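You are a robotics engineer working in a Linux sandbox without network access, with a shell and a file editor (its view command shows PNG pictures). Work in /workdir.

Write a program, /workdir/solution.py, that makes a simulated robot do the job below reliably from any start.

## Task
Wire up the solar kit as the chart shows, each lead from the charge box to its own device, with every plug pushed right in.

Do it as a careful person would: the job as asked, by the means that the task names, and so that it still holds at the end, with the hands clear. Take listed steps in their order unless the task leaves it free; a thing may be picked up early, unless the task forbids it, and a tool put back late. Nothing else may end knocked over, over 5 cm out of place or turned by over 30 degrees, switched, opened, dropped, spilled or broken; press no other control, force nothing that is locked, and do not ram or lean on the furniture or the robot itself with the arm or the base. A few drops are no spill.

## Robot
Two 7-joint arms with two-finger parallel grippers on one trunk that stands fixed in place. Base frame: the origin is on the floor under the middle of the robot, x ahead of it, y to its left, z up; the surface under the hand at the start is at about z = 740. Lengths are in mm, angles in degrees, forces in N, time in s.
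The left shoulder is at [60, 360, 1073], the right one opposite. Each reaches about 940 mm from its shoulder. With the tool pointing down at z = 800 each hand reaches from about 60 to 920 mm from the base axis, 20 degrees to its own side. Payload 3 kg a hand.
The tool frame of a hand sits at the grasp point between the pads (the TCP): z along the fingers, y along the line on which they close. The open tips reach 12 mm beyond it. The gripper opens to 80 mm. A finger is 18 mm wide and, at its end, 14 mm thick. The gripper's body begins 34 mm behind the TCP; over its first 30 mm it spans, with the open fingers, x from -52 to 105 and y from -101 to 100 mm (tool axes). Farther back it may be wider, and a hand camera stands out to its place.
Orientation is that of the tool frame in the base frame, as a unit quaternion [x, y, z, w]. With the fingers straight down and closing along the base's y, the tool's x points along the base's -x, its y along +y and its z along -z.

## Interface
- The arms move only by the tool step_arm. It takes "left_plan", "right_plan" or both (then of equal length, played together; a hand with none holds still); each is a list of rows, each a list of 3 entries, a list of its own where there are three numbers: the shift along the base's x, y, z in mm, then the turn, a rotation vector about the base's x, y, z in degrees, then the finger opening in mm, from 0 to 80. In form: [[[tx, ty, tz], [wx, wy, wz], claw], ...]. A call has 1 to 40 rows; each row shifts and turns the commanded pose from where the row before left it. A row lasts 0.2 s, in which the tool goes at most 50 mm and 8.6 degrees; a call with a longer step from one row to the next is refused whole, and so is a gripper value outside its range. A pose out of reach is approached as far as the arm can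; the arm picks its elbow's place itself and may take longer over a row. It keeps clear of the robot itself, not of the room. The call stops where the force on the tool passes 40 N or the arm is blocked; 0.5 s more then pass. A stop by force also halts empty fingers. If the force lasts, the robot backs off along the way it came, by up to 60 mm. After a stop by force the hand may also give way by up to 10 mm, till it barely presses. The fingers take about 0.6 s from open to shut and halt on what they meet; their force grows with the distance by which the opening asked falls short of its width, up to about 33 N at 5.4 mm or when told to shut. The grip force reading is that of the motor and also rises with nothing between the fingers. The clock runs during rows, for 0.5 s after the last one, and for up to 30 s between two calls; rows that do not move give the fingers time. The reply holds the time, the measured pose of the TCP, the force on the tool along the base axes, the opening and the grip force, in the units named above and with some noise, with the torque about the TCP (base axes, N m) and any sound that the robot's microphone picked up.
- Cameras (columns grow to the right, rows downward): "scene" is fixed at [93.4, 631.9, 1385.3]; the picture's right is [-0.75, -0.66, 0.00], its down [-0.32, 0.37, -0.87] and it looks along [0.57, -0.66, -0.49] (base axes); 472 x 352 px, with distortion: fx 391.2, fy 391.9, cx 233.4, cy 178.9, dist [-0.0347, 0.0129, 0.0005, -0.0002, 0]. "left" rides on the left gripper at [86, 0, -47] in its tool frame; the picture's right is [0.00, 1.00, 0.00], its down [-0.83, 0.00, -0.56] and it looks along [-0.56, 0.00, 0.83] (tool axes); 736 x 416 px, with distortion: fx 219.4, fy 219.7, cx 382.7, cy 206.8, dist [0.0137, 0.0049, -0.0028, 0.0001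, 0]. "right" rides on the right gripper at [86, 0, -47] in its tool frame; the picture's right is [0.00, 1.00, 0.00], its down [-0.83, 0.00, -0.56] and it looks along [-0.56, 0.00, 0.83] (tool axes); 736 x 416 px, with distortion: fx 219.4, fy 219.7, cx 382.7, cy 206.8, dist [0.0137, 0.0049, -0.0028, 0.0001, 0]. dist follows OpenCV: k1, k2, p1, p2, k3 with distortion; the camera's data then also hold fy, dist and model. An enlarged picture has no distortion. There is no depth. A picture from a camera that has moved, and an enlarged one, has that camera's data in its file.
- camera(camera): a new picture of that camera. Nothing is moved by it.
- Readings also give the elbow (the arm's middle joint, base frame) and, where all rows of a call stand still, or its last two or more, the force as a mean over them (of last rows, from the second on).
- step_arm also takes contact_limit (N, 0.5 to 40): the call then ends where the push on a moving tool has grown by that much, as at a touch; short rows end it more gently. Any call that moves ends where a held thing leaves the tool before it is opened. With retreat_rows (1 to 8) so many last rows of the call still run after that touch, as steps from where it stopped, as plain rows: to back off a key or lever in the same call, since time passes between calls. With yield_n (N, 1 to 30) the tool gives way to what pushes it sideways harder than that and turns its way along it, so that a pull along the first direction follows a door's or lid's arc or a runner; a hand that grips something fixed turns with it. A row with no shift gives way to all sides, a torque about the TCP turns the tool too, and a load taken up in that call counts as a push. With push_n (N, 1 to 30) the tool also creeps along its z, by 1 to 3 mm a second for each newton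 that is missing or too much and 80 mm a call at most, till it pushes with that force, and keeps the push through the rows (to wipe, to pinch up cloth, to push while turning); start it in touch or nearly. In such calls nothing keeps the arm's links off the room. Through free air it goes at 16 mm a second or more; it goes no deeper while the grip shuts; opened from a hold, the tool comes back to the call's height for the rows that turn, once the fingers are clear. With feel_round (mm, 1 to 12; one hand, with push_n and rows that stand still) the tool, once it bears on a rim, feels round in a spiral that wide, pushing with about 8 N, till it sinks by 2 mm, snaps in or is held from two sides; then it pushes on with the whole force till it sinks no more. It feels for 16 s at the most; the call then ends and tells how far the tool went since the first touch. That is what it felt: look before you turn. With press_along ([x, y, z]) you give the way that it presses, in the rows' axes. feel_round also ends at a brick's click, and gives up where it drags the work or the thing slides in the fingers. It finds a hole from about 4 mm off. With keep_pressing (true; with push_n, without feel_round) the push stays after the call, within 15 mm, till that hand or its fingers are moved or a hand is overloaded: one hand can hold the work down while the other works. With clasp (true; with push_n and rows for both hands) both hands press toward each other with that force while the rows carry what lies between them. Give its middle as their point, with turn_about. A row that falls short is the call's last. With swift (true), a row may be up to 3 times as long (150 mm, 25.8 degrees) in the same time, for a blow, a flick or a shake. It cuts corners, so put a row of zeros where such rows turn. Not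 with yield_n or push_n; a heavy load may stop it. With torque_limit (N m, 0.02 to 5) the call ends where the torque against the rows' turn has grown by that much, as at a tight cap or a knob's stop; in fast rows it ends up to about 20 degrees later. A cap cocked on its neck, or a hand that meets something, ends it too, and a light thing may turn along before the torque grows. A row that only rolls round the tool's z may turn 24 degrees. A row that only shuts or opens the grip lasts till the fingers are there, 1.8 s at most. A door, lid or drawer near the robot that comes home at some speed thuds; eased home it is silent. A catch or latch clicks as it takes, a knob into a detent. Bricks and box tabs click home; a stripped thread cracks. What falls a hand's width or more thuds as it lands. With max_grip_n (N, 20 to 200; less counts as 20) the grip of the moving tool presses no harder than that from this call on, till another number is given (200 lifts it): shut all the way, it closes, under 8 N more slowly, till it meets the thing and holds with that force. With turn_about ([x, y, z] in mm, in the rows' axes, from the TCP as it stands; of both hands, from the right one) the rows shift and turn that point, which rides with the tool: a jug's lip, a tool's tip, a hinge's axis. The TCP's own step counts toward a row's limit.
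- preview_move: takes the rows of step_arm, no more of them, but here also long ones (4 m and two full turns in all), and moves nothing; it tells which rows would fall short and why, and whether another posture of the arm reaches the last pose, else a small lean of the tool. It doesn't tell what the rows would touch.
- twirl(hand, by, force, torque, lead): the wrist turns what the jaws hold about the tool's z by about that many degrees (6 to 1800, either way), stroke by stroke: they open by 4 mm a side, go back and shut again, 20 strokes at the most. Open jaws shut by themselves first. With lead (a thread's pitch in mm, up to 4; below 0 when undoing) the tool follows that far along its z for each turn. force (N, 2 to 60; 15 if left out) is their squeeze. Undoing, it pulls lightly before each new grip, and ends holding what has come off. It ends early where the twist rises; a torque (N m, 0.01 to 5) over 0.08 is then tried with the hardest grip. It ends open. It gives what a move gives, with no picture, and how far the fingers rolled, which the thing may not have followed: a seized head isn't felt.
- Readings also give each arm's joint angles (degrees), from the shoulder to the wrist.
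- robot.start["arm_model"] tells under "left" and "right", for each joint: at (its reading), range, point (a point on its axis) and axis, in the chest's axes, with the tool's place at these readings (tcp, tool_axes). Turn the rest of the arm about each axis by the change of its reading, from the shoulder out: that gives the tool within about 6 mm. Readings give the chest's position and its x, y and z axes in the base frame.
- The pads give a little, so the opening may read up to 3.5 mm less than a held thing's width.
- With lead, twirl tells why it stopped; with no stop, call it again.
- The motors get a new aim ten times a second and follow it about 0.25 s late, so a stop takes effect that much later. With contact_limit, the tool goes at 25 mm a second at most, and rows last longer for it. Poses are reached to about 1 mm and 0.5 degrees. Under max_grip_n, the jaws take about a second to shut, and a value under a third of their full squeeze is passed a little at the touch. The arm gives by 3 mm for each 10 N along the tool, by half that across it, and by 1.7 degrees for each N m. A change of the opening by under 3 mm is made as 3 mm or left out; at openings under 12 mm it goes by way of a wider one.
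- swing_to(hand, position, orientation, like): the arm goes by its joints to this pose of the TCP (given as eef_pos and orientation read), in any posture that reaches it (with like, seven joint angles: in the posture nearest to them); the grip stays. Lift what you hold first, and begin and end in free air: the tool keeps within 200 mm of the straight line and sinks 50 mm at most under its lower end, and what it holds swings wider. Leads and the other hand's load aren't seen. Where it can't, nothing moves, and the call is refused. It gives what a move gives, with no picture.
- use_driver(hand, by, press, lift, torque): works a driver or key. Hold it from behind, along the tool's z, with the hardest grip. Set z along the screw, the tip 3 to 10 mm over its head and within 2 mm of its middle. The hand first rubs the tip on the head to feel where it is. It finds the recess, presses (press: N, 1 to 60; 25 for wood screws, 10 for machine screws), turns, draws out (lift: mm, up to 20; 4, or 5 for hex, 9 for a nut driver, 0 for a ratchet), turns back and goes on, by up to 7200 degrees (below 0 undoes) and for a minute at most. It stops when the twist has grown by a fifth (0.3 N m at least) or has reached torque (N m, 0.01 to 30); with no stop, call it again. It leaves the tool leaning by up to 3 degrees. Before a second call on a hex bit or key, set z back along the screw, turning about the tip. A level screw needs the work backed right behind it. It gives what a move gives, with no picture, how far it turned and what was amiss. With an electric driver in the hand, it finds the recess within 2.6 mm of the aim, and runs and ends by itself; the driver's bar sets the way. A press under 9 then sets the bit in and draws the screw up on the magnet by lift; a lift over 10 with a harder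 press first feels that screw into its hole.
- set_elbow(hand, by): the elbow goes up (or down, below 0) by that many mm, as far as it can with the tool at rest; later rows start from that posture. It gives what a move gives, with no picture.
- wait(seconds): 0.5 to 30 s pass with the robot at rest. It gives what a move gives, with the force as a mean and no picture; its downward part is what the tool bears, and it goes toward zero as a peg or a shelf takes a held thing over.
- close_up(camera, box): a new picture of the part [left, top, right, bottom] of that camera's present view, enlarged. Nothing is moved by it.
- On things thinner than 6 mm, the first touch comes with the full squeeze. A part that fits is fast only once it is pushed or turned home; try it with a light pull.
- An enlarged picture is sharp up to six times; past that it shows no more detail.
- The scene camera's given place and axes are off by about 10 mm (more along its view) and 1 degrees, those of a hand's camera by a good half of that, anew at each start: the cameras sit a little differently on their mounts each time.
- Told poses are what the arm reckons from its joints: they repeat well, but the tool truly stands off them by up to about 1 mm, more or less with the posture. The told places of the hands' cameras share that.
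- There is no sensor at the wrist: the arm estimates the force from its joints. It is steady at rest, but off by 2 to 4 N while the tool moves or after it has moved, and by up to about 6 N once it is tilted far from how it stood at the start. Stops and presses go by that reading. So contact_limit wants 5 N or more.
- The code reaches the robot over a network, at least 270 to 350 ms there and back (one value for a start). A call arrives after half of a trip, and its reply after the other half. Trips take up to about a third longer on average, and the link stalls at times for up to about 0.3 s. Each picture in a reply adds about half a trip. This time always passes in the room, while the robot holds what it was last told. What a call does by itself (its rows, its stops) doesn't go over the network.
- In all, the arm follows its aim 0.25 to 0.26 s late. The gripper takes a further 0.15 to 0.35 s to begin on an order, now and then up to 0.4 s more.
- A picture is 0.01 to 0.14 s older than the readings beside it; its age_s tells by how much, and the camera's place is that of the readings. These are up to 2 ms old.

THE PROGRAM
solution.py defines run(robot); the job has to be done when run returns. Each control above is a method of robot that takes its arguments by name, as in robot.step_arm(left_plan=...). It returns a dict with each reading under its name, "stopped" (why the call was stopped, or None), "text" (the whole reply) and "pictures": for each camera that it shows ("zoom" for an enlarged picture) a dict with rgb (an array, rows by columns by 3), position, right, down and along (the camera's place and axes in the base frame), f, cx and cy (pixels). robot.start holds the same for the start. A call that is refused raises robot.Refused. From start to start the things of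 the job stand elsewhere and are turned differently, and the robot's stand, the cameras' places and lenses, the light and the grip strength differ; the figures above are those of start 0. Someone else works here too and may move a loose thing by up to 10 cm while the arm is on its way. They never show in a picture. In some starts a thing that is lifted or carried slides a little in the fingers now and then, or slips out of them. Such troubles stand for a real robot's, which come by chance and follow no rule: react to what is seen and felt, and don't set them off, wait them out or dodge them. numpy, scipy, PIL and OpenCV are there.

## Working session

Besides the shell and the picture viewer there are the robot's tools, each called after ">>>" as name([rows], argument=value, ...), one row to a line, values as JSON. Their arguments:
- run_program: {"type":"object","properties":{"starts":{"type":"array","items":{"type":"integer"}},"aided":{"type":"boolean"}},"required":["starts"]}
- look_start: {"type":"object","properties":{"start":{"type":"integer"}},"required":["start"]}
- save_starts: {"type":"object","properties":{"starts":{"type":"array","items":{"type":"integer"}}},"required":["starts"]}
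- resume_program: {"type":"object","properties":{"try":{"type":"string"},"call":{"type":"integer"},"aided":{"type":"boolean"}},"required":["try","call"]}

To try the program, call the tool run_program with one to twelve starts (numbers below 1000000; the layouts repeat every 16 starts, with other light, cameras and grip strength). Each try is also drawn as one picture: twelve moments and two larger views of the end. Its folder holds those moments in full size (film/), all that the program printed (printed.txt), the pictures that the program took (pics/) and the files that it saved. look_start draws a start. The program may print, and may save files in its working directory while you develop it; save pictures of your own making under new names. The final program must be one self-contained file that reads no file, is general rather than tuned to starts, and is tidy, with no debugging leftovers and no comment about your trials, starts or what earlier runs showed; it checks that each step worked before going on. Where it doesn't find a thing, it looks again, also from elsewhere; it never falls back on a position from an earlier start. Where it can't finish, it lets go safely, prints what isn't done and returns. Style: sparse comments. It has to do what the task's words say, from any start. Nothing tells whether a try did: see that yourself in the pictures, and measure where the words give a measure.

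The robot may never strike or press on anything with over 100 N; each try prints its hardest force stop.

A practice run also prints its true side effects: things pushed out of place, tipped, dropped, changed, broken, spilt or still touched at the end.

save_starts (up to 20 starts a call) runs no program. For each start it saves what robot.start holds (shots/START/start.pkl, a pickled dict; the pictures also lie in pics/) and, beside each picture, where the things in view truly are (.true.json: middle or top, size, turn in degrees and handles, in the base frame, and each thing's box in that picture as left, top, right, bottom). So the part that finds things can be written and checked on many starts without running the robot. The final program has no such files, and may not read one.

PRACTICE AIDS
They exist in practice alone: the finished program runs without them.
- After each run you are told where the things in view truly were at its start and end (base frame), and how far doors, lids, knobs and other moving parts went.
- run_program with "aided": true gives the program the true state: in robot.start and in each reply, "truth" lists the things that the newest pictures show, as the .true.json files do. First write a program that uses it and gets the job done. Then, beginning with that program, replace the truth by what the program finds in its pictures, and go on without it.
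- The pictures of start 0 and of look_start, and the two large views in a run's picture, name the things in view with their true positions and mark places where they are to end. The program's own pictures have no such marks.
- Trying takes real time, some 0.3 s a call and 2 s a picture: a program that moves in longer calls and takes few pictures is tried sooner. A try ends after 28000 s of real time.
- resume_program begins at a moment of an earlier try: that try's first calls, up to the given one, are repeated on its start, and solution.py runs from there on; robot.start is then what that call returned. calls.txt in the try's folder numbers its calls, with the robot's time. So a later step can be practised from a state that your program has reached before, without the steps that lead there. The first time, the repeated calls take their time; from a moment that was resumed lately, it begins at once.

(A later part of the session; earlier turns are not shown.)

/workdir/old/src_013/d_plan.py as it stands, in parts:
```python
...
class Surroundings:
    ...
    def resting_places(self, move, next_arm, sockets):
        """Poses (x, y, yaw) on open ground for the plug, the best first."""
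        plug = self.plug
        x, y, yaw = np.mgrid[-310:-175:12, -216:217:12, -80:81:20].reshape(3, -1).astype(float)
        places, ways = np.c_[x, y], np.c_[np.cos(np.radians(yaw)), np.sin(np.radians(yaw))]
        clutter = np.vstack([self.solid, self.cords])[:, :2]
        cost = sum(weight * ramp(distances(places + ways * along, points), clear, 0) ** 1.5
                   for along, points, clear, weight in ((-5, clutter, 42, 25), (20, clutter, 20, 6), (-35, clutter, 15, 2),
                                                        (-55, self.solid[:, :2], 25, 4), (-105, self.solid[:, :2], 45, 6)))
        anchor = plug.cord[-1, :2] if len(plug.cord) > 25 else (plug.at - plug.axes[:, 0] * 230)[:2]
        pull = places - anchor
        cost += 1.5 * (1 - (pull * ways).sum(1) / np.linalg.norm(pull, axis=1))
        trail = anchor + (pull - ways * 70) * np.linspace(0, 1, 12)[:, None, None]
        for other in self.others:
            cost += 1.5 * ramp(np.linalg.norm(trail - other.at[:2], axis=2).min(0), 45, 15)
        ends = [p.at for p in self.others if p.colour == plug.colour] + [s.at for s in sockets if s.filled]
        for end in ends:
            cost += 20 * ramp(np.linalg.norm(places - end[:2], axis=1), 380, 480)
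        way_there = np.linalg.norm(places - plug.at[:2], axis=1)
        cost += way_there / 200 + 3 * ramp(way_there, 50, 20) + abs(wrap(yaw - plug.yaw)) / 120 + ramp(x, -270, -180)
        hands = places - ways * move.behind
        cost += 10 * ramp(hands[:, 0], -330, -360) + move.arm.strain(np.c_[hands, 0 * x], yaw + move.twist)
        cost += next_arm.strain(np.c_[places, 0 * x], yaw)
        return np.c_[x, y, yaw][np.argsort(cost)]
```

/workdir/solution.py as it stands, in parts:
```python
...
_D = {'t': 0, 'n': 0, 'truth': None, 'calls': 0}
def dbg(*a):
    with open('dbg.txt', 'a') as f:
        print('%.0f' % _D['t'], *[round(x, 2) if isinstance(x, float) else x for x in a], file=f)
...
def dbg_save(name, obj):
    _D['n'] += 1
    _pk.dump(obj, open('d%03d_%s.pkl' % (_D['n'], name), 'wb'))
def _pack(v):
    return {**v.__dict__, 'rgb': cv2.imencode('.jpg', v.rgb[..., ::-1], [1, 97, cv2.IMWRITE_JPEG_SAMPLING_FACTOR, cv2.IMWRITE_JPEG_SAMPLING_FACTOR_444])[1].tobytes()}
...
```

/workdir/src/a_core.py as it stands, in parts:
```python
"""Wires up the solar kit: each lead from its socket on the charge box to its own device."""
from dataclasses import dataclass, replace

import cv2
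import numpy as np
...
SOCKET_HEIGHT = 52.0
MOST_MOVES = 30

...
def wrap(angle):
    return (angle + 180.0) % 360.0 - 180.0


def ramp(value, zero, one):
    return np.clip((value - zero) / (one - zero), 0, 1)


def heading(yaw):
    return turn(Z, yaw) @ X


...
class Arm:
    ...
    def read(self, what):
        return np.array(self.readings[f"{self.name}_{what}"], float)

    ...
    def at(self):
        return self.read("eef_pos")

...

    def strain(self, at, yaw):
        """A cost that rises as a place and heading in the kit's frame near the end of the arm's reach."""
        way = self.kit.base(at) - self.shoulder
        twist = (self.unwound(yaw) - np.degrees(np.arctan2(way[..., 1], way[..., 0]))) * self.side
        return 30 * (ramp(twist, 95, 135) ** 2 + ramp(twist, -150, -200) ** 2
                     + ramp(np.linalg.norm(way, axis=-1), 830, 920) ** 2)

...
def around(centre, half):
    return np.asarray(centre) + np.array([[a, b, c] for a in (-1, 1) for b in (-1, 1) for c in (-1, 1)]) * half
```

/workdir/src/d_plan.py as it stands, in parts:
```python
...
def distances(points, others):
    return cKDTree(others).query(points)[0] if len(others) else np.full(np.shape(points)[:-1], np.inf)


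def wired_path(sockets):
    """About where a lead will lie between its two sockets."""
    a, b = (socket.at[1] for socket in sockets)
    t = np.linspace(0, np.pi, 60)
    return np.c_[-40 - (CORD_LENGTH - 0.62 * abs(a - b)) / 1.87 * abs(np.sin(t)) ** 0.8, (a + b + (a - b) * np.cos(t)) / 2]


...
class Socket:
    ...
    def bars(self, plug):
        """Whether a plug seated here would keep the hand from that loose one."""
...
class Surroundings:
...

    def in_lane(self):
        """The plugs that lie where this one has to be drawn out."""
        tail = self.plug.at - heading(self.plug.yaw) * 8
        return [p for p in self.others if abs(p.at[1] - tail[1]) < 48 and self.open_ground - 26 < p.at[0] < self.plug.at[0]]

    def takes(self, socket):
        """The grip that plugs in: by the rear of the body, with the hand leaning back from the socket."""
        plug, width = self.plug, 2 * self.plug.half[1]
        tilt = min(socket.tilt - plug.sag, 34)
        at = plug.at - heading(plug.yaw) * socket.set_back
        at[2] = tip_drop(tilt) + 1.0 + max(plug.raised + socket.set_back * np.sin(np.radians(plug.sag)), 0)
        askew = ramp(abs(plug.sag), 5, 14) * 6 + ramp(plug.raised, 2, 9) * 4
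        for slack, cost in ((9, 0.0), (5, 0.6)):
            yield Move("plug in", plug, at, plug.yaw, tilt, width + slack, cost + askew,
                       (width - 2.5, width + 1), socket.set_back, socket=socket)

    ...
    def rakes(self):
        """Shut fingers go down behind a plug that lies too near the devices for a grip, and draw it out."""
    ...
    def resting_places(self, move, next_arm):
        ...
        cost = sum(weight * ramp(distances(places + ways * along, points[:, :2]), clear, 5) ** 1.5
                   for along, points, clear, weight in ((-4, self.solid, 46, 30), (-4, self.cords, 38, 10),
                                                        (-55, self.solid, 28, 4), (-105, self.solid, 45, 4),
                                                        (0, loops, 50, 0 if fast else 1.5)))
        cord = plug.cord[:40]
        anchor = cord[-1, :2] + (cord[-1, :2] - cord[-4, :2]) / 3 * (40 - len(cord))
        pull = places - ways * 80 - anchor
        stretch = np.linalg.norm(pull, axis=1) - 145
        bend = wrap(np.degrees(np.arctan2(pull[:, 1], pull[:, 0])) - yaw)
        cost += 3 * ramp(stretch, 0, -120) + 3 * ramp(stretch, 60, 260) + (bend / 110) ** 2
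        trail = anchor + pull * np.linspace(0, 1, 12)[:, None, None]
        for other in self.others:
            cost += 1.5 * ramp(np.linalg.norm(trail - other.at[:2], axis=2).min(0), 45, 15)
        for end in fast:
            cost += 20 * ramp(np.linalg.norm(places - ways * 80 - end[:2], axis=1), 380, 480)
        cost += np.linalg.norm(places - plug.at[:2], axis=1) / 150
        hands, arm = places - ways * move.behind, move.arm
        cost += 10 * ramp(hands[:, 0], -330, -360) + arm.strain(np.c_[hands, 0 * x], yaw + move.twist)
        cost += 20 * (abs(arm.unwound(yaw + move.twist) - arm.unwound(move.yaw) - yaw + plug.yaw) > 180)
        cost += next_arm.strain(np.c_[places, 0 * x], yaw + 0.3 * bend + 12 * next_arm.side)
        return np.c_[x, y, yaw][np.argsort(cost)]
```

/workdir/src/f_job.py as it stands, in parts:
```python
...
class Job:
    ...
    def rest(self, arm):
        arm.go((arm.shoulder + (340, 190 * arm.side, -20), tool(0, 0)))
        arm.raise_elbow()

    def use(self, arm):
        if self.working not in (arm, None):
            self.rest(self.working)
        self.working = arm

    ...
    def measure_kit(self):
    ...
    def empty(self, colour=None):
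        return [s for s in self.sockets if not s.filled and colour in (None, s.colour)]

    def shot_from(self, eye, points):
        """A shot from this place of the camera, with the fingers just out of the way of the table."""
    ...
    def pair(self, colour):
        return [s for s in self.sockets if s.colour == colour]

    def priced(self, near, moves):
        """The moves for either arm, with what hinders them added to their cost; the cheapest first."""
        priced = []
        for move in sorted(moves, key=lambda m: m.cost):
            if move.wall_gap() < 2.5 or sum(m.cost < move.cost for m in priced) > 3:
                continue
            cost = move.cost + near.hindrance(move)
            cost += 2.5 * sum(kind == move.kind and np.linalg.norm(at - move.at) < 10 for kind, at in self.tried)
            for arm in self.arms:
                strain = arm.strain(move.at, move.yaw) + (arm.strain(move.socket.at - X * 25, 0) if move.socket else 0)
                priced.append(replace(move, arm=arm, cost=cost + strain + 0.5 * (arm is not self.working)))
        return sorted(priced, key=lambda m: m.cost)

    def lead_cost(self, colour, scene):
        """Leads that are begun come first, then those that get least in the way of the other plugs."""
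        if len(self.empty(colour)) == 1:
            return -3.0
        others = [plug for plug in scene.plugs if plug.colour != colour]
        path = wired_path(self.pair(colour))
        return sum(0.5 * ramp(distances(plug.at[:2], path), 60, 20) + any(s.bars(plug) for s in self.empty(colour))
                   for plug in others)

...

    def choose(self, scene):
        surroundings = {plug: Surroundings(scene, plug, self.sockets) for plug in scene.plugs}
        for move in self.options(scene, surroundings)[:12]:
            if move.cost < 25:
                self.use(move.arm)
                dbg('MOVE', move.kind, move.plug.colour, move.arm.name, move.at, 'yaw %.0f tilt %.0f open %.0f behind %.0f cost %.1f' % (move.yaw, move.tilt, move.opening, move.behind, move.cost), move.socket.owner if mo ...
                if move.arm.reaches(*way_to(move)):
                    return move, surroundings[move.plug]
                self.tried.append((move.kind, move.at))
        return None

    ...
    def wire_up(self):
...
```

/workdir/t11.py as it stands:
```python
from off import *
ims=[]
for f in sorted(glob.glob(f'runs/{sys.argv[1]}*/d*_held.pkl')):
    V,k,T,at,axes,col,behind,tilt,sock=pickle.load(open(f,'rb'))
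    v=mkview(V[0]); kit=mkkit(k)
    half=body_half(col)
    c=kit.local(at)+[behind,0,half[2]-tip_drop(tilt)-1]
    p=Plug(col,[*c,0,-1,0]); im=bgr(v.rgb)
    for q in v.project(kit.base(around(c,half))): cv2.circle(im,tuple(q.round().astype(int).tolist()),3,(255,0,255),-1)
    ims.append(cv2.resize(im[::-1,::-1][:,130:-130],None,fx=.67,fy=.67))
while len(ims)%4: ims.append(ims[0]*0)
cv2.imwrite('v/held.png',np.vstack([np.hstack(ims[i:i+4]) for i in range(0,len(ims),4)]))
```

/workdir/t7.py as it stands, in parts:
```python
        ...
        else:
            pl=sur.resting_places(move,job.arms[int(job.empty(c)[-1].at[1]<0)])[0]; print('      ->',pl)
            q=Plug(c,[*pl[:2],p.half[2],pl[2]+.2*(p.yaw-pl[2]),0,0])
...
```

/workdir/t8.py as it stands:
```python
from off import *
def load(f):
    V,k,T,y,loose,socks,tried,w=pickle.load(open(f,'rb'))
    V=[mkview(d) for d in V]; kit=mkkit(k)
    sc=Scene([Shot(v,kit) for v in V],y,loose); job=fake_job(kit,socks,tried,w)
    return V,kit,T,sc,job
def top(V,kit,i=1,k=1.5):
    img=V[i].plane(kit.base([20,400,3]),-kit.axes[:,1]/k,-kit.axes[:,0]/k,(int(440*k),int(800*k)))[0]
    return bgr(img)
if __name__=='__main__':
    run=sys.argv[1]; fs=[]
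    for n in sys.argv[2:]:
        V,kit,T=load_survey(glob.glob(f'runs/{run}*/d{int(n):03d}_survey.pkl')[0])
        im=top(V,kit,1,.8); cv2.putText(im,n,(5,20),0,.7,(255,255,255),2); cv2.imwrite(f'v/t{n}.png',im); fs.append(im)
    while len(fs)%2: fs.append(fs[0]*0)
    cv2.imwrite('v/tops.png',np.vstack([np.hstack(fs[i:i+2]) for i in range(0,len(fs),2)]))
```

```bash
cd /workdir && python3 - <<'E'
s=open('/workdir/src/f_job.py').read()
a=s.index('    def lead_cost(self'); b=s.index('    def choose')
s=s[:a]+'''    def lead_cost(self, colour, scene, barring):
        """A lead that is begun comes first, then the one that gets least in the way of the other plugs."""
        if len(self.empty(colour)) == 1:
            return -4.0
        path = wired_path(self.pair(colour))
        return len(barring) + sum(0.5 * ramp(distances(p.at[:2], path), 60, 20) for p in scene.plugs if p.colour != colour)

    def cost_to_twin(self, socket, twin):
        """What it costs the lead's other plug if this socket is filled first."""
        left_over = next(s for s in self.empty(socket.colour) if s is not socket)
        strain = min(arm.strain(twin.at, twin.yaw) + arm.strain(left_over.at - X * 25, 0) for arm in self.arms)
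        tail = twin.at - heading(twin.yaw) * 80
        return 9 * socket.bars(twin) + min(strain, 3) + 3 * ramp(np.linalg.norm(tail - socket.at), 400, 520)

    def options(self, scene, surroundings):
        """All moves, the best first. A plug is only moved aside to make it or another one ready for plugging in."""
        moves, purpose = [], dict.fromkeys(scene.plugs, 14.0)
        for colour in {plug.colour for plug in scene.plugs}:
            own = [p for p in scene.plugs if p.colour == colour]
            barring = [p for p in scene.plugs if p not in own and any(s.bars(p) for s in self.empty(colour))]
            order, awkward = self.lead_cost(colour, scene, barring), set(own)
            for plug, socket in product(own, self.empty(colour)):
                twins = [p for p in own if p is not plug]
                extra = order + 9 * bool(barring) + sum(self.cost_to_twin(socket, twin) for twin in twins)
                for move in self.priced(surroundings[plug], surroundings[plug].takes(socket)):
                    moves.append(replace(move, cost=move.cost + extra))
                    if move.cost < 3 and not any(socket.bars(twin) for twin in twins):
                        awkward.discard(plug)
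            purpose.update({p: min(purpose[p], order + 3) for p in barring or awkward})
            dbg('    lead', colour, 'order %.1f' % order, 'barred by', [p.colour for p in barring], 'awkward', len(awkward))  #DBG
        for plug in sorted(scene.plugs, key=lambda p: -p.at[0]):
            near = surroundings[plug]
            holds = self.priced(near, near.holds())
            moves += [replace(move, cost=move.cost + purpose[plug]) for move in holds]
            if plug.at[0] > near.open_ground + 8 and not (holds and holds[0].cost < 3):
                plugs, cords = near.in_lane()
                purpose.update({p: min(purpose[p], purpose[plug]) for p in plugs})
                extra = purpose[plug] + 6 * len(plugs) if plugs or cords else min(purpose[plug], -2)
                moves += [replace(move, cost=move.cost + extra) for move in self.priced(near, near.rakes())]
        return sorted(moves, key=lambda m: m.cost)

'''+s[b:]
open('/workdir/src/f_job.py','w').write(s)
s=open('/workdir/src/a_core.py').read()
s=s.replace('from dataclasses import dataclass, replace\n','from dataclasses import dataclass, replace\nfrom itertools import product\n')
open('/workdir/src/a_core.py','w').write(s)
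s=open('/workdir/src/d_plan.py').read()
a=s.index('    def in_lane'); b=s.index('    def takes')
s=s[:a]+'''    def in_lane(self):
        """The plugs that lie where this one has to be drawn out, and whether cords lie there."""
        x, y, _ = self.plug.at - heading(self.plug.yaw) * 8
        cords = (abs(self.cords[:, 1] - y) < 25) & (self.cords[:, 0] > self.open_ground - 26) & (self.cords[:, 0] < x - 8)
        return [p for p in self.others if abs(p.at[1] - y) < 48 and self.open_ground - 26 < p.at[0] < x], cords.sum() > 10

'''+s[b:]
s=s.replace('''        cost += np.linalg.norm(places - plug.at[:2], axis=1) / 150
''','''        way_there = np.linalg.norm(places - plug.at[:2], axis=1)
        cost += way_there / 150 + 3 * ramp(way_there + abs(wrap(yaw - plug.yaw)), 50, 20)
''')
open('/workdir/src/d_plan.py','w').write(s)
E
sed -i "s/G\['dbg'\]=.*/G['dbg']=lambda *a: print(a[1][:4],a[2][:3],a[3][0],a[4].round().astype(int),a[5].replace('yaw ','y').replace('tilt ','t').replace('open ','o').replace('behind ','b').replace('cost ','c'),a[6][:3],end='; ') if a[0]=='MOVE' else print(*a) if len(sys.argv)>2 else None/; s/print('      ->',pl)/print('->',pl.astype(int),end='; ')/" t7.py
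python3 t7.py 'runs/013*'; python3 t7.py 'runs/012*'
```

```text
runs/013_start0/d001_survey.pkl
draw whi l [-55 -81  23] y0 t35 o0 b0 c4.0 ; draw red l [-57  51  22] y0 t35 o0 b0 c4.5 ; lay  red l [-122   61   13] y-90 t0 o24 b0 c4.7 ; -> [-198   84  -90]; draw red l [-26  78  22] y0 t30 o0 b0 c-0.5 ; lay  whi l [-122  -66   13] y270 t0 o24 b0 c4.0 ; -> [-150 -156   15]; draw whi l [-23 -62  23] y0 t35 o0 b0 c-0.4 ; plug whi l [-157 -160   16] y30 t28 o23 b8 c3.7 cha; lay  whi l [-122  -55   13] y270 t0 o24 b0 c-0.7 ; -> [-150 -168    0]; plug whi l [-158 -170   16] y18 t28 o23 b8 c-4.0 lam; lay  bla l [-115  154   13] y-110 t0 o19 b28 c4.5 ; -> [-210  156   15]; plug red l [-198   92   16] y-90 t28 o23 b8 c1.0 bat; plug red l [-122   79   16] y-90 t28 o23 b8 c-4.0 cha; plug bla l [-152  140   16] y-80 t28 o27 b8 c2.0 cha; plug bla r [-221  158   16] y-10 t31 o27 b11 c-3.5 rad; lay  blu r [-188  -50   13] y60 t0 o19 b28 c4.1 ; -> [-150  -72   90]; plug blu r [-151  -80   16] y84 t28 o27 b8 c0.3 cha; plug blu r [-204  -11   16] y61 t28 o27 b8 c-3.0 fan; lay  yel r [-218 -140   14] y71 t0 o19 b28 c3.8 ; -> [-174 -120   30]; lay  yel r [-240 -103   13] y74 t0 o24 b0 c3.0 ; -> [-234 -108   15]; plug yel l [-180 -125   16] y38 t28 o23 b8 c0.5 cha; plug yel l [-241 -112   16] y27 t28 o23 b8 c-4.0 pan; plug gre l [-248   -1   16] y-85 t28 o19 b8 c3.6 cha; lay  gre l [-281  -12   13] y-84 t0 o24 b0 c-1.0 ; -> [-258  -12  -15]; plug gre r [-265   -8   16] y-29 t28 o23 b8 c-3.5 lan; 24 moves 9.3 s
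runs/012_start17/d005_survey.pkl
lay  bla l [-108   50   13] y-66 t0 o23 b8 c4.8 ; -> [-318  228   75]; draw blu l [-81 -61  21] y0 t35 o0 b0 c7.8 ; draw whi r [ -54 -134   24] y0 t35 o0 b0 c1.6 ; lay  whi r [-122 -118   13] y90 t0 o24 b0 c5.0 ; -> [-282 -264  -75]; draw whi r [ -20 -134   24] y0 t35 o0 b0 c6.3 ; plug blu r [-122  -53   16] y90 t28 o27 b8 c0.9 fan; draw blu r [-46 -47  21] y0 t18 o0 b0 c-0.7 ; plug blu r [-122  -47   16] y90 t28 o27 b8 c-1.5 cha; plug bla r [-323  222   16] y47 t28 o27 b8 c1.7 cha; plug bla r [-141   32   16] y-59 t31 o27 b11 c-4.0 rad; plug gre l [-235   19   16] y-126 t28 o19 b8 c5.1 cha; lay  gre l [-268   31   13] y-124 t0 o24 b0 c-1.0 ; -> [-162   24  -15]; plug gre r [-168   29   16] y-37 t28 o23 b8 c-3.5 lan; draw red l [-50 143  23] y0 t35 o0 b0 c3.8 ; plug red l [-122  135   16] y-90 t28 o23 b8 c0.0 bat; draw red l [-20 138  23] y0 t35 o0 b0 c0.0 ; plug red l [-122  139   16] y-90 t28 o23 b8 c-1.5 cha; plug whi l [-288 -259   16] y-42 t28 o23 b8 c1.1 lam; plug whi r [-122 -134   16] y90 t28 o23 b8 c-3.0 cha; lay  yel r [-206 -150   13] y106 t0 o19 b0 c3.7 ; -> [-174 -216    0]; lay  yel r [-238 -159   13] y105 t0 o24 b0 c3.0 ; -> [-162 -156   15]; plug yel l [-181 -219   16] y21 t28 o23 b8 c0.5 cha; plug yel l [-169 -160   16] y33 t28 o23 b8 c-4.0 pan; 23 moves 4.1 s
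runs/012_start18/d005_survey.pkl
lay  bla l [-115  123   17] y-95 t0 o28 b0 c6.4 ; -> [-294  252   75]; plug red l [-141   18   16] y-85 t28 o23 b8 c1.7 cha; plug red l [-106    7   16] y-88 t28 o23 b8 c-4.0 bat; lay  yel l [-213 -105   13] y298 t0 o19 b0 c4.9 ; -> [-174    0   15]; plug yel l [-180   -5   16] y36 t28 o23 b8 c3.9 cha; lay  yel l [-244 -120   13] y300 t0 o24 b0 c-0.7 ; -> [-198 -144    0]; plug yel l [-205 -147   16] y24 t28 o23 b8 c-4.0 pan; lay  blu l [-131 -123   13] y278 t0 o19 b28 c5.1 ; -> [-294 -156   90]; draw whi l [-51 -43  23] y0 t35 o0 b0 c6.0 ; lay  whi l [-122  -52   13] y270 t0 o24 b0 c4.3 ; -> [-174   12   30]; draw whi r [-20 -67  23] y0 t35 o0 b0 c0.1 ; plug whi r [-122  -68   16] y90 t28 o23 b8 c1.4 cha; plug whi l [-180    7   16] y42 t28 o23 b8 c-3.5 lam; plug blu r [-166  -95   16] y94 t28 o27 b8 c0.5 cha; plug blu r [-294 -164   16] y92 t28 o27 b8 c-4.0 fan; plug bla r [-300  247   16] y41 t28 o27 b8 c3.0 cha; lay  bla r [-164  101   13] y97 t0 o28 b0 c-0.7 ; -> [-150   24  -30]; plug bla r [-158   31   16] y-41 t31 o27 b11 c-3.1 rad; plug gre l [-221  150   16] y-89 t28 o19 b8 c4.1 cha; lay  gre l [-257  136   13] y-97 t0 o24 b0 c-1.0 ; -> [-174  144  -15]; plug gre r [-181  148   16] y-31 t28 o23 b8 c-3.5 lan; 21 moves 4.6 s
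runs/012_start24/d005_survey.pkl
draw bla l [-78  -1  23] y0 t35 o0 b0 c5.1 ; lay  bla l [-122    9   13] y-90 t0 o28 b0 c7.0 ; -> [-150    0  -30]; draw bla l [-43  17  21] y0 t18 o0 b0 c-0.7 ; lay  bla l [-122   37   13] y-90 t0 o19 b28 c6.7 ; -> [-282  264   75]; lay  red l [-92 139  15] y-59 t20 o21 b55 c8.4 ; -> [-234  108  -90]; plug red l [-234  116   16] y-88 t28 o23 b8 c0.2 bat; draw red l [-36  99  22] y0 t30 o0 b0 c0.5 ; plug red l [-122   99   16] y-90 t28 o23 b8 c-4.0 cha; plug yel r [-222 -158   16] y114 t28 o19 b8 c4.1 cha; lay  yel r [-194 -137   13] y113 t0 o24 b0 c-1.0 ; -> [-150 -156    0]; plug yel l [-157 -159   16] y23 t28 o23 b8 c-3.5 pan; lay  blu l [-110  -86   13] y275 t0 o19 b28 c7.8 ; -> [-162  -72   90]; draw blu l [-60 -63  21] y0 t18 o0 b0 c-0.7 ; draw whi r [ -72 -168   23] y0 t35 o0 b0 c3.8 ; plug whi r [-122 -160   16] y90 t28 o23 b8 c3.4 cha; draw whi r [ -39 -151   23] y0 t18 o0 b0 c-0.7 ; lay  whi r [-122 -143   13] y90 t0 o24 b0 c-1.0 ; -> [-150 -168    0]; plug whi l [-158 -170   16] y18 t28 o23 b8 c-3.5 lam; plug blu r [-162  -80   16] y91 t28 o27 b8 c0.5 fan; plug blu r [-122  -63   16] y90 t28 o27 b8 c-4.0 cha; plug bla r [-288  259   16] y42 t28 o27 b8 c0.0 cha; plug bla r [-158    7   16] y-42 t31 o27 b11 c-4.0 rad; plug gre l [-280  -10   16] y-126 t28 o19 b8 c4.1 cha; lay  gre l [-257  -36   13] y-127 t0 o24 b0 c-1.0 ; -> [-150  -72  -30]; plug gre r [-155  -66   16] y-49 t28 o23 b8 c-3.5 lan; 25 moves 6.7 s
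runs/012_start26/d005_survey.pkl
lay  bla l [-123  117   13] y-79 t0 o19 b28 c5.7 ; -> [-210   96    0]; draw red l [-48  77  22] y0 t30 o0 b0 c2.9 ; lay  red l [-122   34   13] y-90 t0 o22 b-28 c5.8 ; -> [-246  204  -75]; plug red l [-248  212   16] y-78 t28 o23 b8 c0.8 bat; draw red l [-20  44  22] y0 t35 o0 b0 c1.6 ; lay  red l [-122   46   13] y-90 t0 o24 b-8 c-0.7 ; -> [-246  156  -75]; plug red l [-248  164   16] y-78 t28 o23 b8 c-4.0 cha; draw whi l [ -67 -144   23] y0 t35 o0 b0 c5.2 ; lay  whi l [-122 -136   17] y270 t0 o24 b0 c4.4 ; -> [-294 -168  -15]; plug whi l [-302 -169   16] y6 t28 o23 b8 c1.1 lam; draw whi l [ -32 -142   23] y0 t30 o0 b0 c0.5 ; lay  whi l [-122 -126   17] y270 t0 o24 b-8 c0.1 ; -> [-210  192   45]; plug whi l [-215  186   16] y54 t28 o23 b8 c-4.0 cha; plug bla l [-152   93   16] y-80 t28 o27 b8 c1.0 cha; plug bla r [-221   99   16] y-16 t31 o27 b11 c-3.5 rad; lay  blu r [-133  -41   13] y102 t0 o19 b28 c4.4 ; -> [-294 -168   90]; plug blu r [-170  -29   16] y102 t28 o27 b8 c0.6 cha; plug blu r [-294 -176   16] y92 t28 o27 b8 c-4.0 fan; plug gre l [-232  -16   16] y-74 t28 o19 b8 c3.0 lan; plug gre l [-265  -26   16] y-74 t28 o23 b8 c-4.0 cha; plug yel r [-237 -165   16] y114 t28 o19 b8 c5.5 cha; lay  yel r [-209 -144   13] y113 t0 o24 b0 c-1.0 ; -> [-150 -180    0]; plug yel l [-157 -183   16] y23 t28 o23 b8 c-3.5 pan; 23 moves 6.7 s
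runs/012_start31/d005_survey.pkl
draw red l [-52 170  22] y0 t35 o0 b0 c6.2 ; plug red l [-122  162   16] y-90 t28 o23 b8 c1.0 bat; draw red l [-20 165  23] y0 t35 o0 b0 c0.6 ; plug red l [-122  165   16] y-90 t28 o23 b8 c-1.5 cha; lay  bla r [-99 -68  20] y67 t20 o22 b-28 c6.8 ; -> [-162  -60  -30]; plug bla r [-170  -52   16] y-47 t31 o27 b11 c3.0 rad; draw bla r [-36 -47  22] y0 t30 o0 b0 c0.5 ; lay  bla r [-122  -54   17] y90 t0 o28 b0 c-0.2 ; -> [-162  -60  -30]; plug bla r [-168  -55   16] y-42 t28 o27 b8 c-1.5 cha; draw whi r [-83  15  24] y0 t30 o0 b0 c1.7 ; lay  blu r [-182   -7   13] y57 t0 o19 b28 c3.8 ; -> [-318   24   75]; plug blu r [-200   28   16] y58 t28 o27 b8 c0.0 cha; plug blu r [-321   16   16] y71 t28 o27 b8 c-4.0 fan; lay  whi r [-122   31   13] y90 t0 o24 b0 c3.8 ; -> [-150   24   15]; draw whi r [-47  24  23] y0 t18 o0 b0 c-0.7 ; plug whi l [-157   20   16] y30 t28 o23 b8 c1.3 lam; plug whi r [-122   24   16] y90 t28 o23 b8 c-3.5 cha; plug yel r [-232  -82   16] y122 t28 o19 b8 c4.4 cha; lay  yel r [-265  -93   13] y122 t0 o24 b0 c-1.0 ; -> [-150  -72   15]; plug yel l [-156  -77   16] y36 t28 o23 b8 c-3.5 pan; lay  gre l [-193  146   13] y-72 t0 o19 b0 c3.7 ; -> [-162  156  -30]; lay  gre l [-225  136   13] y-73 t0 o24 b0 c3.0 ; -> [-198  108  -30]; plug gre r [-168  161   16] y-38 t28 o23 b8 c0.5 cha; plug gre r [-204  113   16] y-39 t28 o23 b8 c-4.0 lan; 24 moves 6.7 s
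runs/012_start39/d005_survey.pkl
draw red l [-56 115  23] y0 t35 o0 b0 c-0.1 ; plug red l [-122  107   16] y-90 t28 o23 b8 c0.8 bat; draw red l [-22 107  23] y0 t35 o0 b0 c-0.4 ; plug red l [-122  107   16] y-90 t28 o23 b8 c-1.5 cha; plug gre l [-227  177   16] y-59 t28 o19 b8 c5.3 cha; lay  gre l [-197  194   17] y-59 t0 o24 b8 c-0.4 ; -> [-246  168    0]; plug gre r [-254  170   16] y-12 t28 o23 b8 c-3.5 lan; lay  yel r [-208  -79   13] y99 t0 o19 b0 c4.2 ; -> [-246  -12   15]; lay  yel r [-242  -83   13] y98 t0 o24 b0 c3.5 ; -> [-234  -84   15]; plug yel l [-253  -16   16] y32 t28 o23 b8 c1.0 cha; plug yel l [-241  -88   16] y32 t28 o23 b8 c-3.5 pan; lay  whi l [-100  -65   16] y66 t20 o19 b28 c5.1 ; -> [-150  -36   30]; draw whi l [-39 -58  23] y0 t18 o0 b0 c-0.6 ; plug whi l [-156  -41   16] y37 t28 o23 b8 c3.8 cha; lay  whi l [-122  -51   13] y270 t0 o24 b0 c-0.7 ; -> [-150  -36   30]; plug whi l [-156  -41   16] y42 t28 o23 b8 c-1.5 lam; lay  blu l [-119 -141   13] y273 t0 o19 b28 c4.1 ; -> [-210  -84   90]; plug blu r [-154 -123   16] y93 t28 o27 b8 c0.5 cha; plug blu r [-210  -92   16] y91 t28 o27 b8 c-4.0 fan; lay  bla r [-173   88   13] y-53 t0 o19 b28 c3.9 ; -> [-150   96  -15]; plug bla r [-157   99   16] y-23 t28 o27 b8 c0.0 cha; plug bla r [-190   56   16] y-54 t31 o27 b11 c-3.9 rad; 22 moves 5.5 s
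```

```bash
cd /workdir && python3 - <<'E'
def sub(f,a,b):
    s=open(f).read(); assert a in s,(f,a); open(f,'w').write(s.replace(a,b))
A,D,F='src/a_core.py','src/d_plan.py','src/f_job.py'
sub(A,'''    def strain(self, at, yaw):''','''    def strain(self, at, yaw, tilt=28):''')
sub(A,'''        return 30 * (ramp(twist, 95, 135) ** 2 + ramp(twist, -150, -200) ** 2
                     + ramp(np.linalg.norm(way, axis=-1), 830, 920) ** 2)''','''        to_wrist = np.linalg.norm(way[..., :2], axis=-1) - 210 * np.sin(np.radians(tilt)) * np.cos(np.radians(twist))
        return 30 * (ramp(twist, 95, 135) ** 2 + ramp(twist, -150, -200) ** 2 + ramp(to_wrist, 760, 815) ** 2)''')
sub(D,'''        bend = wrap(np.degrees(np.arctan2(pull[:, 1], pull[:, 0])) - yaw)
''','''        before, after = (np.degrees(np.arctan2(way[..., 1], way[..., 0])) for way in (plug.at[:2] - anchor, pull))
        bend = plug.yaw + wrap(before - plug.yaw) + wrap(after - before) - yaw
''')
sub(D,'''arm.strain(np.c_[hands, 0 * x], yaw + move.twist)''','''arm.strain(np.c_[hands, 0 * x], yaw + move.twist, move.tilt)''')
sub(F,'arm.strain(move.at, move.yaw) +','arm.strain(move.at, move.yaw, move.tilt) +')
sub(F,'min(strain, 3) + 3','min(strain, 3) / 2 + 3')
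E
cat > sub.py <<'E'
def sub(f,a,b):
    f={'A':'a_core','B':'b_kit','C':'c_sight','D':'d_plan','E':'e_hands','F':'f_job','Z':'z_dbg'}.get(f,f); f=f'/workdir/src/{f}.py'
    s=open(f).read(); assert a in s,(f,a); open(f,'w').write(s.replace(a,b))
E
cat > src/m1.py <<'E'
def run(robot):
    job = Job(robot)
    job.measure_kit()
    job.wire_up()
    for arm in sorted(job.arms, key=lambda a: a is not job.working):
        job.use(arm)
        for y in (60, 310):
            s = job.shot_from((-110, y * arm.side, 270), around((-30, y * arm.side, 52), (45, 150, 10)))
            dbg_save('final', ([_pack(s.view)], arm.kit.__dict__, _D['truth'], [(s.colour, s.owner, s.at, s.filled) for s in job.sockets]))
    job.rest(arm)
    print('empty', [(s.colour, s.owner) for s in job.empty()], len(job.tried))
E
sed -i 's/MOST_MOVES = 30/MOST_MOVES = 26/' src/a_core.py
python3 t7.py 'runs/012*17' | cut -c1-600; ./build.sh src/m1.py; (nohup sh -c 'for i in $(seq 1 200); do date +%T; free -m | sed -n 2p; uptime; sleep 60; done' > mon.txt 2>&1 &)
```

```text
runs/012_start17/d005_survey.pkl
lay  bla l [-108   50   13] y-66 t0 o23 b8 c4.8 ; -> [-306  132   15]; draw whi l [ -54 -134   24] y0 t35 o0 b0 c7.8 ; lay  whi l [-122 -118   13] y270 t0 o24 b0 c5.3 ; -> [-150  -60   15]; draw whi l [ -20 -134   24] y0 t35 o0 b0 c6.6 ; plug bla l [-314  132   16] y-1 t28 o27 b8 c1.7 cha; plug bla r [-141   32   16] y-59 t31 o27 b11 c-3.5 rad; draw blu r [-81 -61  21] y0 t35 o0 b0 c7.8 ; lay  blu r [-122  -17   13] y90 t0 o22 b-28 c6.3 ; -> [-306  -96   90]; draw blu r [-46 -47  21] y0 t18 o0 b0 c-0.7 ; plug blu r [-306 -104   16] y90 t28 o27 b8 c1.3 fan; lay  blu r [-122  -31   13] y90 t0 o2
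```

>>> run_program(starts=[0,1,2,6,7,8,10,15], aided=true)

```text
start 0: the program ran to its end; ended at 1169 s after 537 calls; force stops 1, the hardest at 47 N; side effects: none; picture: runs/014_start0/film.png
truly, at the start (base frame, mm): yellow lead middle [502.0, -186.0, 743.0]; yellow plug middle [529.0, -32.0, 747.0], turned -17.0 degrees; yellow plug middle [561.0, -42.0, 747.0], turned -19.0 degrees; red lead middle [657.0, 281.0, 743.0]; red plug middle [695.0, 131.0, 747.0], turned -164.0 degrees; red plug middle [727.0, 141.0, 747.0], turned -160.0 degrees; white lead middle [715.0, -141.0, 742.0]; white plug middle [695.0, 4.0, 747.0], turned 20.0 degrees; white plug middle [727.0, 16.0, 747.0], turned 20.0 degrees; green lead middle [492.0, 214.0, 743.0]; green plug middle [488.0, 58.0, 747.0], turned -175.0 degrees; green plug middle [522.0, 61.0, 747.0], turned -175.0 degrees; black lead middle [686.0, 349.0, 744.0]; black plug middle [614.0, 210.0, 746.0], turned 159.0 degrees; black plug middle [645.0, 200.0, 746.0], turned 162.0 degrees; blue lead middle [507.0, -79.0, 742.0]
truly, at the end (base frame, mm): yellow lead middle [649.0, 68.0, 759.0]; yellow plug middle [755.0, 130.0, 792.0], turned -90.0 degrees; yellow plug middle [620.0, 224.0, 748.0], turned -24.0 degrees; red lead middle [644.0, 286.0, 758.0]; red plug middle [754.0, 375.0, 793.0], turned -90.0 degrees; red plug middle [755.0, 170.0, 792.0], turned -90.0 degrees; white lead middle [625.0, 198.0, 754.0]; white plug middle [755.0, 270.0, 792.0], turned -90.0 degrees; white plug middle [755.0, 90.0, 792.0], turned -90.0 degrees; green lead middle [499.0, 231.0, 743.0]; green plug middle [533.0, 90.0, 747.0], turned -152.0 degrees; green plug middle [555.0, 78.0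, 747.0], turned -161.0 degrees; black lead middle [627.0, -147.0, 760.0]; black plug middle [754.0, -235.0, 791.0], turned -91.0 degrees; black plug middle [674.0, -16.0, 746.0], turned 148.0 degrees; blue lead middle [647.0, -162.0, 774.0]
empty [('yellow', 'panel'), ('green', 'charge box'), ('green', 'lantern')] 26

start 1: the program ran to its end; ended at 1141 s after 514 calls; force stops 0; side effects: none; picture: runs/014_start1/film.png
truly, at the start (base frame, mm): yellow lead middle [589.0, -284.0, 743.0]; yellow plug middle [531.0, -139.0, 747.0], turned 16.0 degrees; yellow plug middle [564.0, -130.0, 747.0], turned 16.0 degrees; red lead middle [705.0, 302.0, 743.0]; red plug middle [705.0, 146.0, 747.0], turned -174.0 degrees; red plug middle [739.0, 150.0, 747.0], turned -173.0 degrees; white lead middle [687.0, -254.0, 744.0]; white plug middle [702.0, -99.0, 747.0], turned -12.0 degrees; white plug middle [736.0, -106.0, 747.0], turned -8.0 degrees; green lead middle [608.0, 166.0, 743.0]; green plug middle [501.0, 51.0, 747.0], turned 146.0 degrees; green plug middle [529.0, 32.0, 747.0], turned 144.0 degrees; black lead middle [572.0, 186.0, 744.0]; black plug middle [634.0, 43.0, 746.0], turned -151.0 degrees; black plug middle [665.0, 63.0, 746.0], turned -158.0 degrees; blue lead middle [714.0, -174.0, 742.0]
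truly, at the end (base frame, mm): yellow lead middle [636.0, 248.0, 763.0]; yellow plug middle [755.0, 430.0, 792.0], turned -89.0 degrees; yellow plug middle [755.0, 80.0, 792.0], turned -90.0 degrees; red lead middle [631.0, 186.0, 763.0]; red plug middle [755.0, 324.0, 792.0], turned -89.0 degrees; red plug middle [755.0, 120.0, 792.0], turned -90.0 degrees; white lead middle [684.0, 48.0, 790.0]; white plug middle [755.0, 219.0, 792.0], turned -88.0 degrees; white plug middle [754.0, 40.0, 791.0], turned -90.0 degrees; green lead middle [625.0, -23.0, 764.0]; green plug middle [755.0, -175.0, 792.0], turned 90.0 degrees; green plug middle [597.0, 105.0, 747.0], turned -166.0 degrees; black lead middle [678.0, -126.0, 791.0]; black plug middle [754.0, -80.0, 792.0], turned -91.0 degrees; black plug middle [754.0, -285.0, 791.0], turned -90.0 degrees; blue lead middle [720.0, -243.0, 759.0]
empty [('green', 'charge box')] 26

start 2: the program ran to its end; ended at 1217 s after 539 calls; force stops 0; side effects: none; picture: runs/014_start2/film.png
truly, at the start (base frame, mm): yellow lead middle [627.0, -221.0, 745.0]; yellow plug middle [526.0, -100.0, 747.0], turned 30.0 degrees; yellow plug middle [557.0, -85.0, 747.0], turned 28.0 degrees; red lead middle [655.0, 178.0, 743.0]; red plug middle [630.0, 30.0, 747.0], turned -175.0 degrees; red plug middle [665.0, 19.0, 747.0], turned -179.0 degrees; white lead middle [677.0, -185.0, 745.0]; white plug middle [701.0, -32.0, 747.0], turned -15.0 degrees; white plug middle [734.0, -40.0, 747.0], turned -18.0 degrees; green lead middle [545.0, 313.0, 743.0]; green plug middle [514.0, 157.0, 747.0], turned 172.0 degrees; green plug middle [550.0, 162.0, 747.0], turned -179.0 degrees; black lead middle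 [613.0, 285.0, 742.0]; black plug middle [606.0, 122.0, 746.0], turned -173.0 degrees; black plug middle [656.0, 144.0, 746.0], turned 174.0 degrees; blue lead middle [627.0, -225.0, 744.0]
truly, at the end (base frame, mm): yellow lead middle [688.0, 196.0, 783.0]; yellow plug middle [755.0, 429.0, 792.0], turned -88.0 degrees; yellow plug middle [755.0, 79.0, 792.0], turned -89.0 degrees; red lead middle [632.0, 220.0, 757.0]; red plug middle [755.0, 325.0, 792.0], turned -89.0 degrees; red plug middle [755.0, 120.0, 792.0], turned -90.0 degrees; white lead middle [677.0, 72.0, 769.0]; white plug middle [754.0, 40.0, 792.0], turned -90.0 degrees; white plug middle [754.0, 219.0, 792.0], turned -88.0 degrees; green lead middle [628.0, -95.0, 757.0]; green plug middle [755.0, 0.0, 792.0], turned -90.0 degrees; green plug middle [755.0, -175.0, 792.0], turned -90.0 degrees; black lead middle [625.0, -179.0, 760.0]; black plug middle [754.0, -81.0, 792.0], turned -89.0 degrees; black plug middle [754.0, -285.0, 793.0], turned -90.0 degrees; blue lead middle [696.0, -166.0, 780.0]
empty [] 26

start 6: the program ran to its end; ended at 1155 s after 516 calls; force stops 0; side effects: none; picture: runs/014_start6/film.png
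truly, at the start (base frame, mm): yellow lead middle [505.0, -307.0, 743.0]; yellow plug middle [541.0, -156.0, 747.0], turned -20.0 degrees; yellow plug middle [573.0, -168.0, 747.0], turned -20.0 degrees; red lead middle [654.0, 269.0, 743.0]; red plug middle [679.0, 117.0, 747.0], turned -167.0 degrees; red plug middle [713.0, 123.0, 747.0], turned -167.0 degrees; white lead middle [699.0, -264.0, 743.0]; white plug middle [661.0, -113.0, 747.0], turned 8.0 degrees; white plug middle [695.0, -109.0, 747.0], turned 8.0 degrees; green lead middle [517.0, 275.0, 743.0]; green plug middle [524.0, 120.0, 747.0], turned -171.0 degrees; green plug middle [557.0, 125.0, 747.0], turned -171.0 degrees; black lead middle [600.0, 280.0, 743.0]; black plug middle [603.0, 124.0, 746.0], turned -175.0 degrees; black plug middle [636.0, 131.0, 746.0], turned -173.0 degrees; blue lead middle [635.0, -156.0, 742.0]
truly, at the end (base frame, mm): yellow lead middle [650.0, 250.0, 767.0]; yellow plug middle [754.0, 80.0, 791.0], turned -91.0 degrees; yellow plug middle [755.0, 430.0, 792.0], turned -90.0 degrees; red lead middle [623.0, 44.0, 746.0]; red plug middle [706.0, 128.0, 747.0], turned -84.0 degrees; red plug middle [721.0, 144.0, 747.0], turned -79.0 degrees; white lead middle [657.0, 43.0, 766.0]; white plug middle [754.0, 219.0, 792.0], turned -87.0 degrees; white plug middle [754.0, 39.0, 792.0], turned -88.0 degrees; green lead middle [625.0, -94.0, 757.0]; green plug middle [755.0, 0.0, 792.0], turned -89.0 degrees; green plug middle [755.0, -175.0, 792.0], turned -90.0 degrees; black lead middle [658.0, -149.0, 766.0]; black plug middle [754.0, -285.0, 792.0], turned -90.0 degrees; black plug middle [754.0, -80.0, 792.0], turned -90.0 degrees; blue lead middle [650.0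, -224.0, 763.0]
empty [('red', 'charge box'), ('red', 'battery')] 26

start 7: the program ran to its end; ended at 343 s after 194 calls; force stops 1, the hardest at 66 N; side effects: none; picture: runs/014_start7/film.png
truly, at the start (base frame, mm): yellow lead middle [567.0, -163.0, 743.0]; yellow plug middle [528.0, -12.0, 747.0], turned 8.0 degrees; yellow plug middle [562.0, -7.0, 747.0], turned 8.0 degrees; red lead middle [718.0, 324.0, 743.0]; red plug middle [700.0, 169.0, 747.0], turned 180.0 degrees; red plug middle [734.0, 169.0, 747.0], turned 180.0 degrees; white lead middle [680.0, -125.0, 742.0]; white plug middle [683.0, 33.0, 747.0], turned -23.0 degrees; white plug middle [714.0, 19.0, 747.0], turned -23.0 degrees; green lead middle [484.0, 382.0, 743.0]; green plug middle [548.0, 240.0, 747.0], turned -149.0 degrees; green plug middle [577.0, 258.0, 747.0], turned -149.0 degrees; black lead middle [600.0, 269.0, 742.0]; black plug middle [587.0, 117.0, 746.0], turned -144.0 degrees; black plug middle [614.0, 137.0, 746.0], turned -144.0 degrees; blue lead middle [641.0, -198.0, 742.0]
truly, at the end (base frame, mm): yellow lead middle [642.0, -30.0, 753.0]; yellow plug middle [525.0, -10.0, 747.0], turned -10.0 degrees; yellow plug middle [755.0, 130.0, 792.0], turned -91.0 degrees; red lead middle [622.0, 274.0, 768.0]; red plug middle [755.0, 375.0, 792.0], turned -90.0 degrees; red plug middle [755.0, 170.0, 792.0], turned -90.0 degrees; white lead middle [680.0, -125.0, 742.0]; white plug middle [683.0, 33.0, 747.0], turned -23.0 degrees; white plug middle [714.0, 19.0, 747.0], turned -23.0 degrees; green lead middle [484.0, 382.0, 743.0]; green plug middle [548.0, 240.0, 747.0], turned -149.0 degrees; green plug middle [577.0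, 258.0, 747.0], turned -149.0 degrees; black lead middle [600.0, 269.0, 742.0]; black plug middle [587.0, 117.0, 746.0], turned -144.0 degrees; black plug middle [614.0, 137.0, 746.0], turned -144.0 degrees; blue lead middle [641.0, -198.0, 742.0]
empty [('yellow', 'panel'), ('white', 'charge box'), ('white', 'lamp'), ('green', 'charge box'), ('green', 'lantern'), ('blue', 'charge box'), ('blue', 'fan'), ('black', 'charge box'), ('black', 'radio')] 29

start 8: the program ran to its end; ended at 1090 s after 499 calls; force stops 0; side effects: none; picture: runs/014_start8/film.png
truly, at the start (base frame, mm): yellow lead middle [571.0, -315.0, 743.0]; yellow plug middle [495.0, -180.0, 747.0], turned 23.0 degrees; yellow plug middle [526.0, -166.0, 747.0], turned 23.0 degrees; red lead middle [623.0, 208.0, 744.0]; red plug middle [640.0, 52.0, 748.0], turned -171.0 degrees; red plug middle [668.0, 61.0, 747.0], turned -168.0 degrees; white lead middle [673.0, -329.0, 743.0]; white plug middle [630.0, -182.0, 747.0], turned 14.0 degrees; white plug middle [663.0, -173.0, 747.0], turned 14.0 degrees; green lead middle [542.0, 68.0, 744.0]; green plug middle [435.0, -46.0, 747.0], turned 143.0 degrees; green plug middle [463.0, -66.0, 747.0], turned 143.0 degrees; black lead middle [640.0, 135.0, 743.0]; black plug middle [625.0, -20.0, 746.0], turned -180.0 degrees; black plug middle [659.0, -19.0, 746.0], turned -179.0 degrees; blue lead middle [638.0, -240.0, 742.0]
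truly, at the end (base frame, mm): yellow lead middle [606.0, 203.0, 773.0]; yellow plug middle [705.0, 30.0, 792.0], turned -90.0 degrees; yellow plug middle [705.0, 380.0, 792.0], turned -90.0 degrees; red lead middle [433.0, -87.0, 746.0]; red plug middle [559.0, -41.0, 750.0], turned -52.0 degrees; red plug middle [554.0, 12.0, 749.0], turned -29.0 degrees; white lead middle [576.0, -70.0, 758.0]; white plug middle [705.0, -10.0, 792.0], turned -90.0 degrees; white plug middle [509.0, -112.0, 747.0], turned 149.0 degrees; green lead middle [574.0, -90.0, 765.0]; green plug middle [704.0, -50.0, 791.0], turned -90.0 degrees; green plug middle [704.0, -225.0, 791.0], turned -91.0 degrees; black lead middle [588.0, -123.0, 760.0]; black plug middle [676.0, -301.0, 746.0], turned -124.0 degrees; black plug middle [704.0, -129.0, 792.0], turned -94.0 degrees; blue lead middle [611.0, -271.0, 773.0]
empty [('red', 'charge box'), ('red', 'battery'), ('white', 'lamp')] 26

start 10: the program ran to its end; ended at 1157 s after 517 calls; force stops 0; side effects: none; picture: runs/014_start10/film.png
truly, at the start (base frame, mm): yellow lead middle [556.0, -222.0, 743.0]; yellow plug middle [479.0, -86.0, 747.0], turned 23.0 degrees; yellow plug middle [511.0, -73.0, 747.0], turned 23.0 degrees; red lead middle [663.0, 280.0, 742.0]; red plug middle [654.0, 132.0, 747.0], turned 166.0 degrees; red plug middle [687.0, 124.0, 747.0], turned 166.0 degrees; white lead middle [665.0, -219.0, 743.0]; white plug middle [638.0, -66.0, 747.0], turned 3.0 degrees; white plug middle [672.0, -64.0, 747.0], turned 3.0 degrees; green lead middle [430.0, 190.0, 743.0]; green plug middle [458.0, 37.0, 747.0], turned -164.0 degrees; green plug middle [490.0, 46.0, 747.0],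 turned -164.0 degrees; black lead middle [560.0, 311.0, 742.0]; black plug middle [569.0, 156.0, 746.0], turned -170.0 degrees; black plug middle [603.0, 162.0, 746.0], turned -170.0 degrees; blue lead middle [597.0, -98.0, 742.0]
truly, at the end (base frame, mm): yellow lead middle [595.0, 292.0, 758.0]; yellow plug middle [705.0, 480.0, 792.0], turned -90.0 degrees; yellow plug middle [704.0, 130.0, 791.0], turned -90.0 degrees; red lead middle [603.0, 292.0, 763.0]; red plug middle [704.0, 170.0, 791.0], turned -91.0 degrees; red plug middle [705.0, 375.0, 792.0], turned -90.0 degrees; white lead middle [560.0, 175.0, 760.0]; white plug middle [705.0, 270.0, 792.0], turned -90.0 degrees; white plug middle [705.0, 90.0, 792.0], turned -90.0 degrees; green lead middle [603.0, -100.0, 764.0]; green plug middle [704.0, -125.0, 792.0], turned -90.0 degrees; green plug middle [705.0, 50.0, 792.0], turned -89.0 degrees; black lead middle [592.0, -143.0, 761.0]; black plug middle [704.0, -235.0, 792.0], turned -90.0 degrees; black plug middle [704.0, -31.0, 791.0], turned -89.0 degrees; blue lead middle [618.0, -155.0, 772.0]
empty [] 24

start 15: the program ran to its end; ended at 1144 s after 526 calls; force stops 1, the hardest at 45 N; side effects: none; picture: runs/014_start15/film.png
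truly, at the start (base frame, mm): yellow lead middle [600.0, -296.0, 743.0]; yellow plug middle [505.0, -173.0, 747.0], turned 31.0 degrees; yellow plug middle [534.0, -155.0, 747.0], turned 31.0 degrees; red lead middle [705.0, 229.0, 743.0]; red plug middle [704.0, 74.0, 747.0], turned -174.0 degrees; red plug middle [737.0, 77.0, 747.0], turned -174.0 degrees; white lead middle [698.0, -199.0, 742.0]; white plug middle [673.0, -49.0, 747.0], turned 1.0 degrees; white plug middle [707.0, -49.0, 747.0], turned 1.0 degrees; green lead middle [514.0, 208.0, 743.0]; green plug middle [545.0, 56.0, 747.0], turned -162.0 degrees; green plug middle [577.0, 66.0, 747.0], turned -162.0 degrees; black lead middle [652.0, 4.0, 745.0]; black plug middle [682.0, -120.0, 746.0], turned 158.0 degrees; black plug middle [713.0, -133.0, 746.0], turned 158.0 degrees; blue lead middle [507.0, -184.0, 744.0]
truly, at the end (base frame, mm): yellow lead middle [658.0, 152.0, 772.0]; yellow plug middle [755.0, -20.0, 792.0], turned -90.0 degrees; yellow plug middle [755.0, 330.0, 793.0], turned -90.0 degrees; red lead middle [639.0, 68.0, 763.0]; red plug middle [754.0, 224.0, 792.0], turned -88.0 degrees; red plug middle [755.0, 20.0, 792.0], turned -90.0 degrees; white lead middle [654.0, -41.0, 761.0]; white plug middle [755.0, 120.0, 792.0], turned -89.0 degrees; white plug middle [755.0, -61.0, 792.0], turned -89.0 degrees; green lead middle [648.0, -112.0, 768.0]; green plug middle [755.0, -275.0, 792.0], turned -91.0 degrees; green plug middle [755.0, -100.0, 792.0], turned -90.0 degrees; black lead middle [640.0, -258.0, 764.0]; black plug middle [754.0, -386.0, 792.0], turned -88.0 degrees; black plug middle [754.0, -180.0, 792.0], turned 90.0 degrees; blue lead middle [627.0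, -307.0, 758.0]
empty [] 25
```

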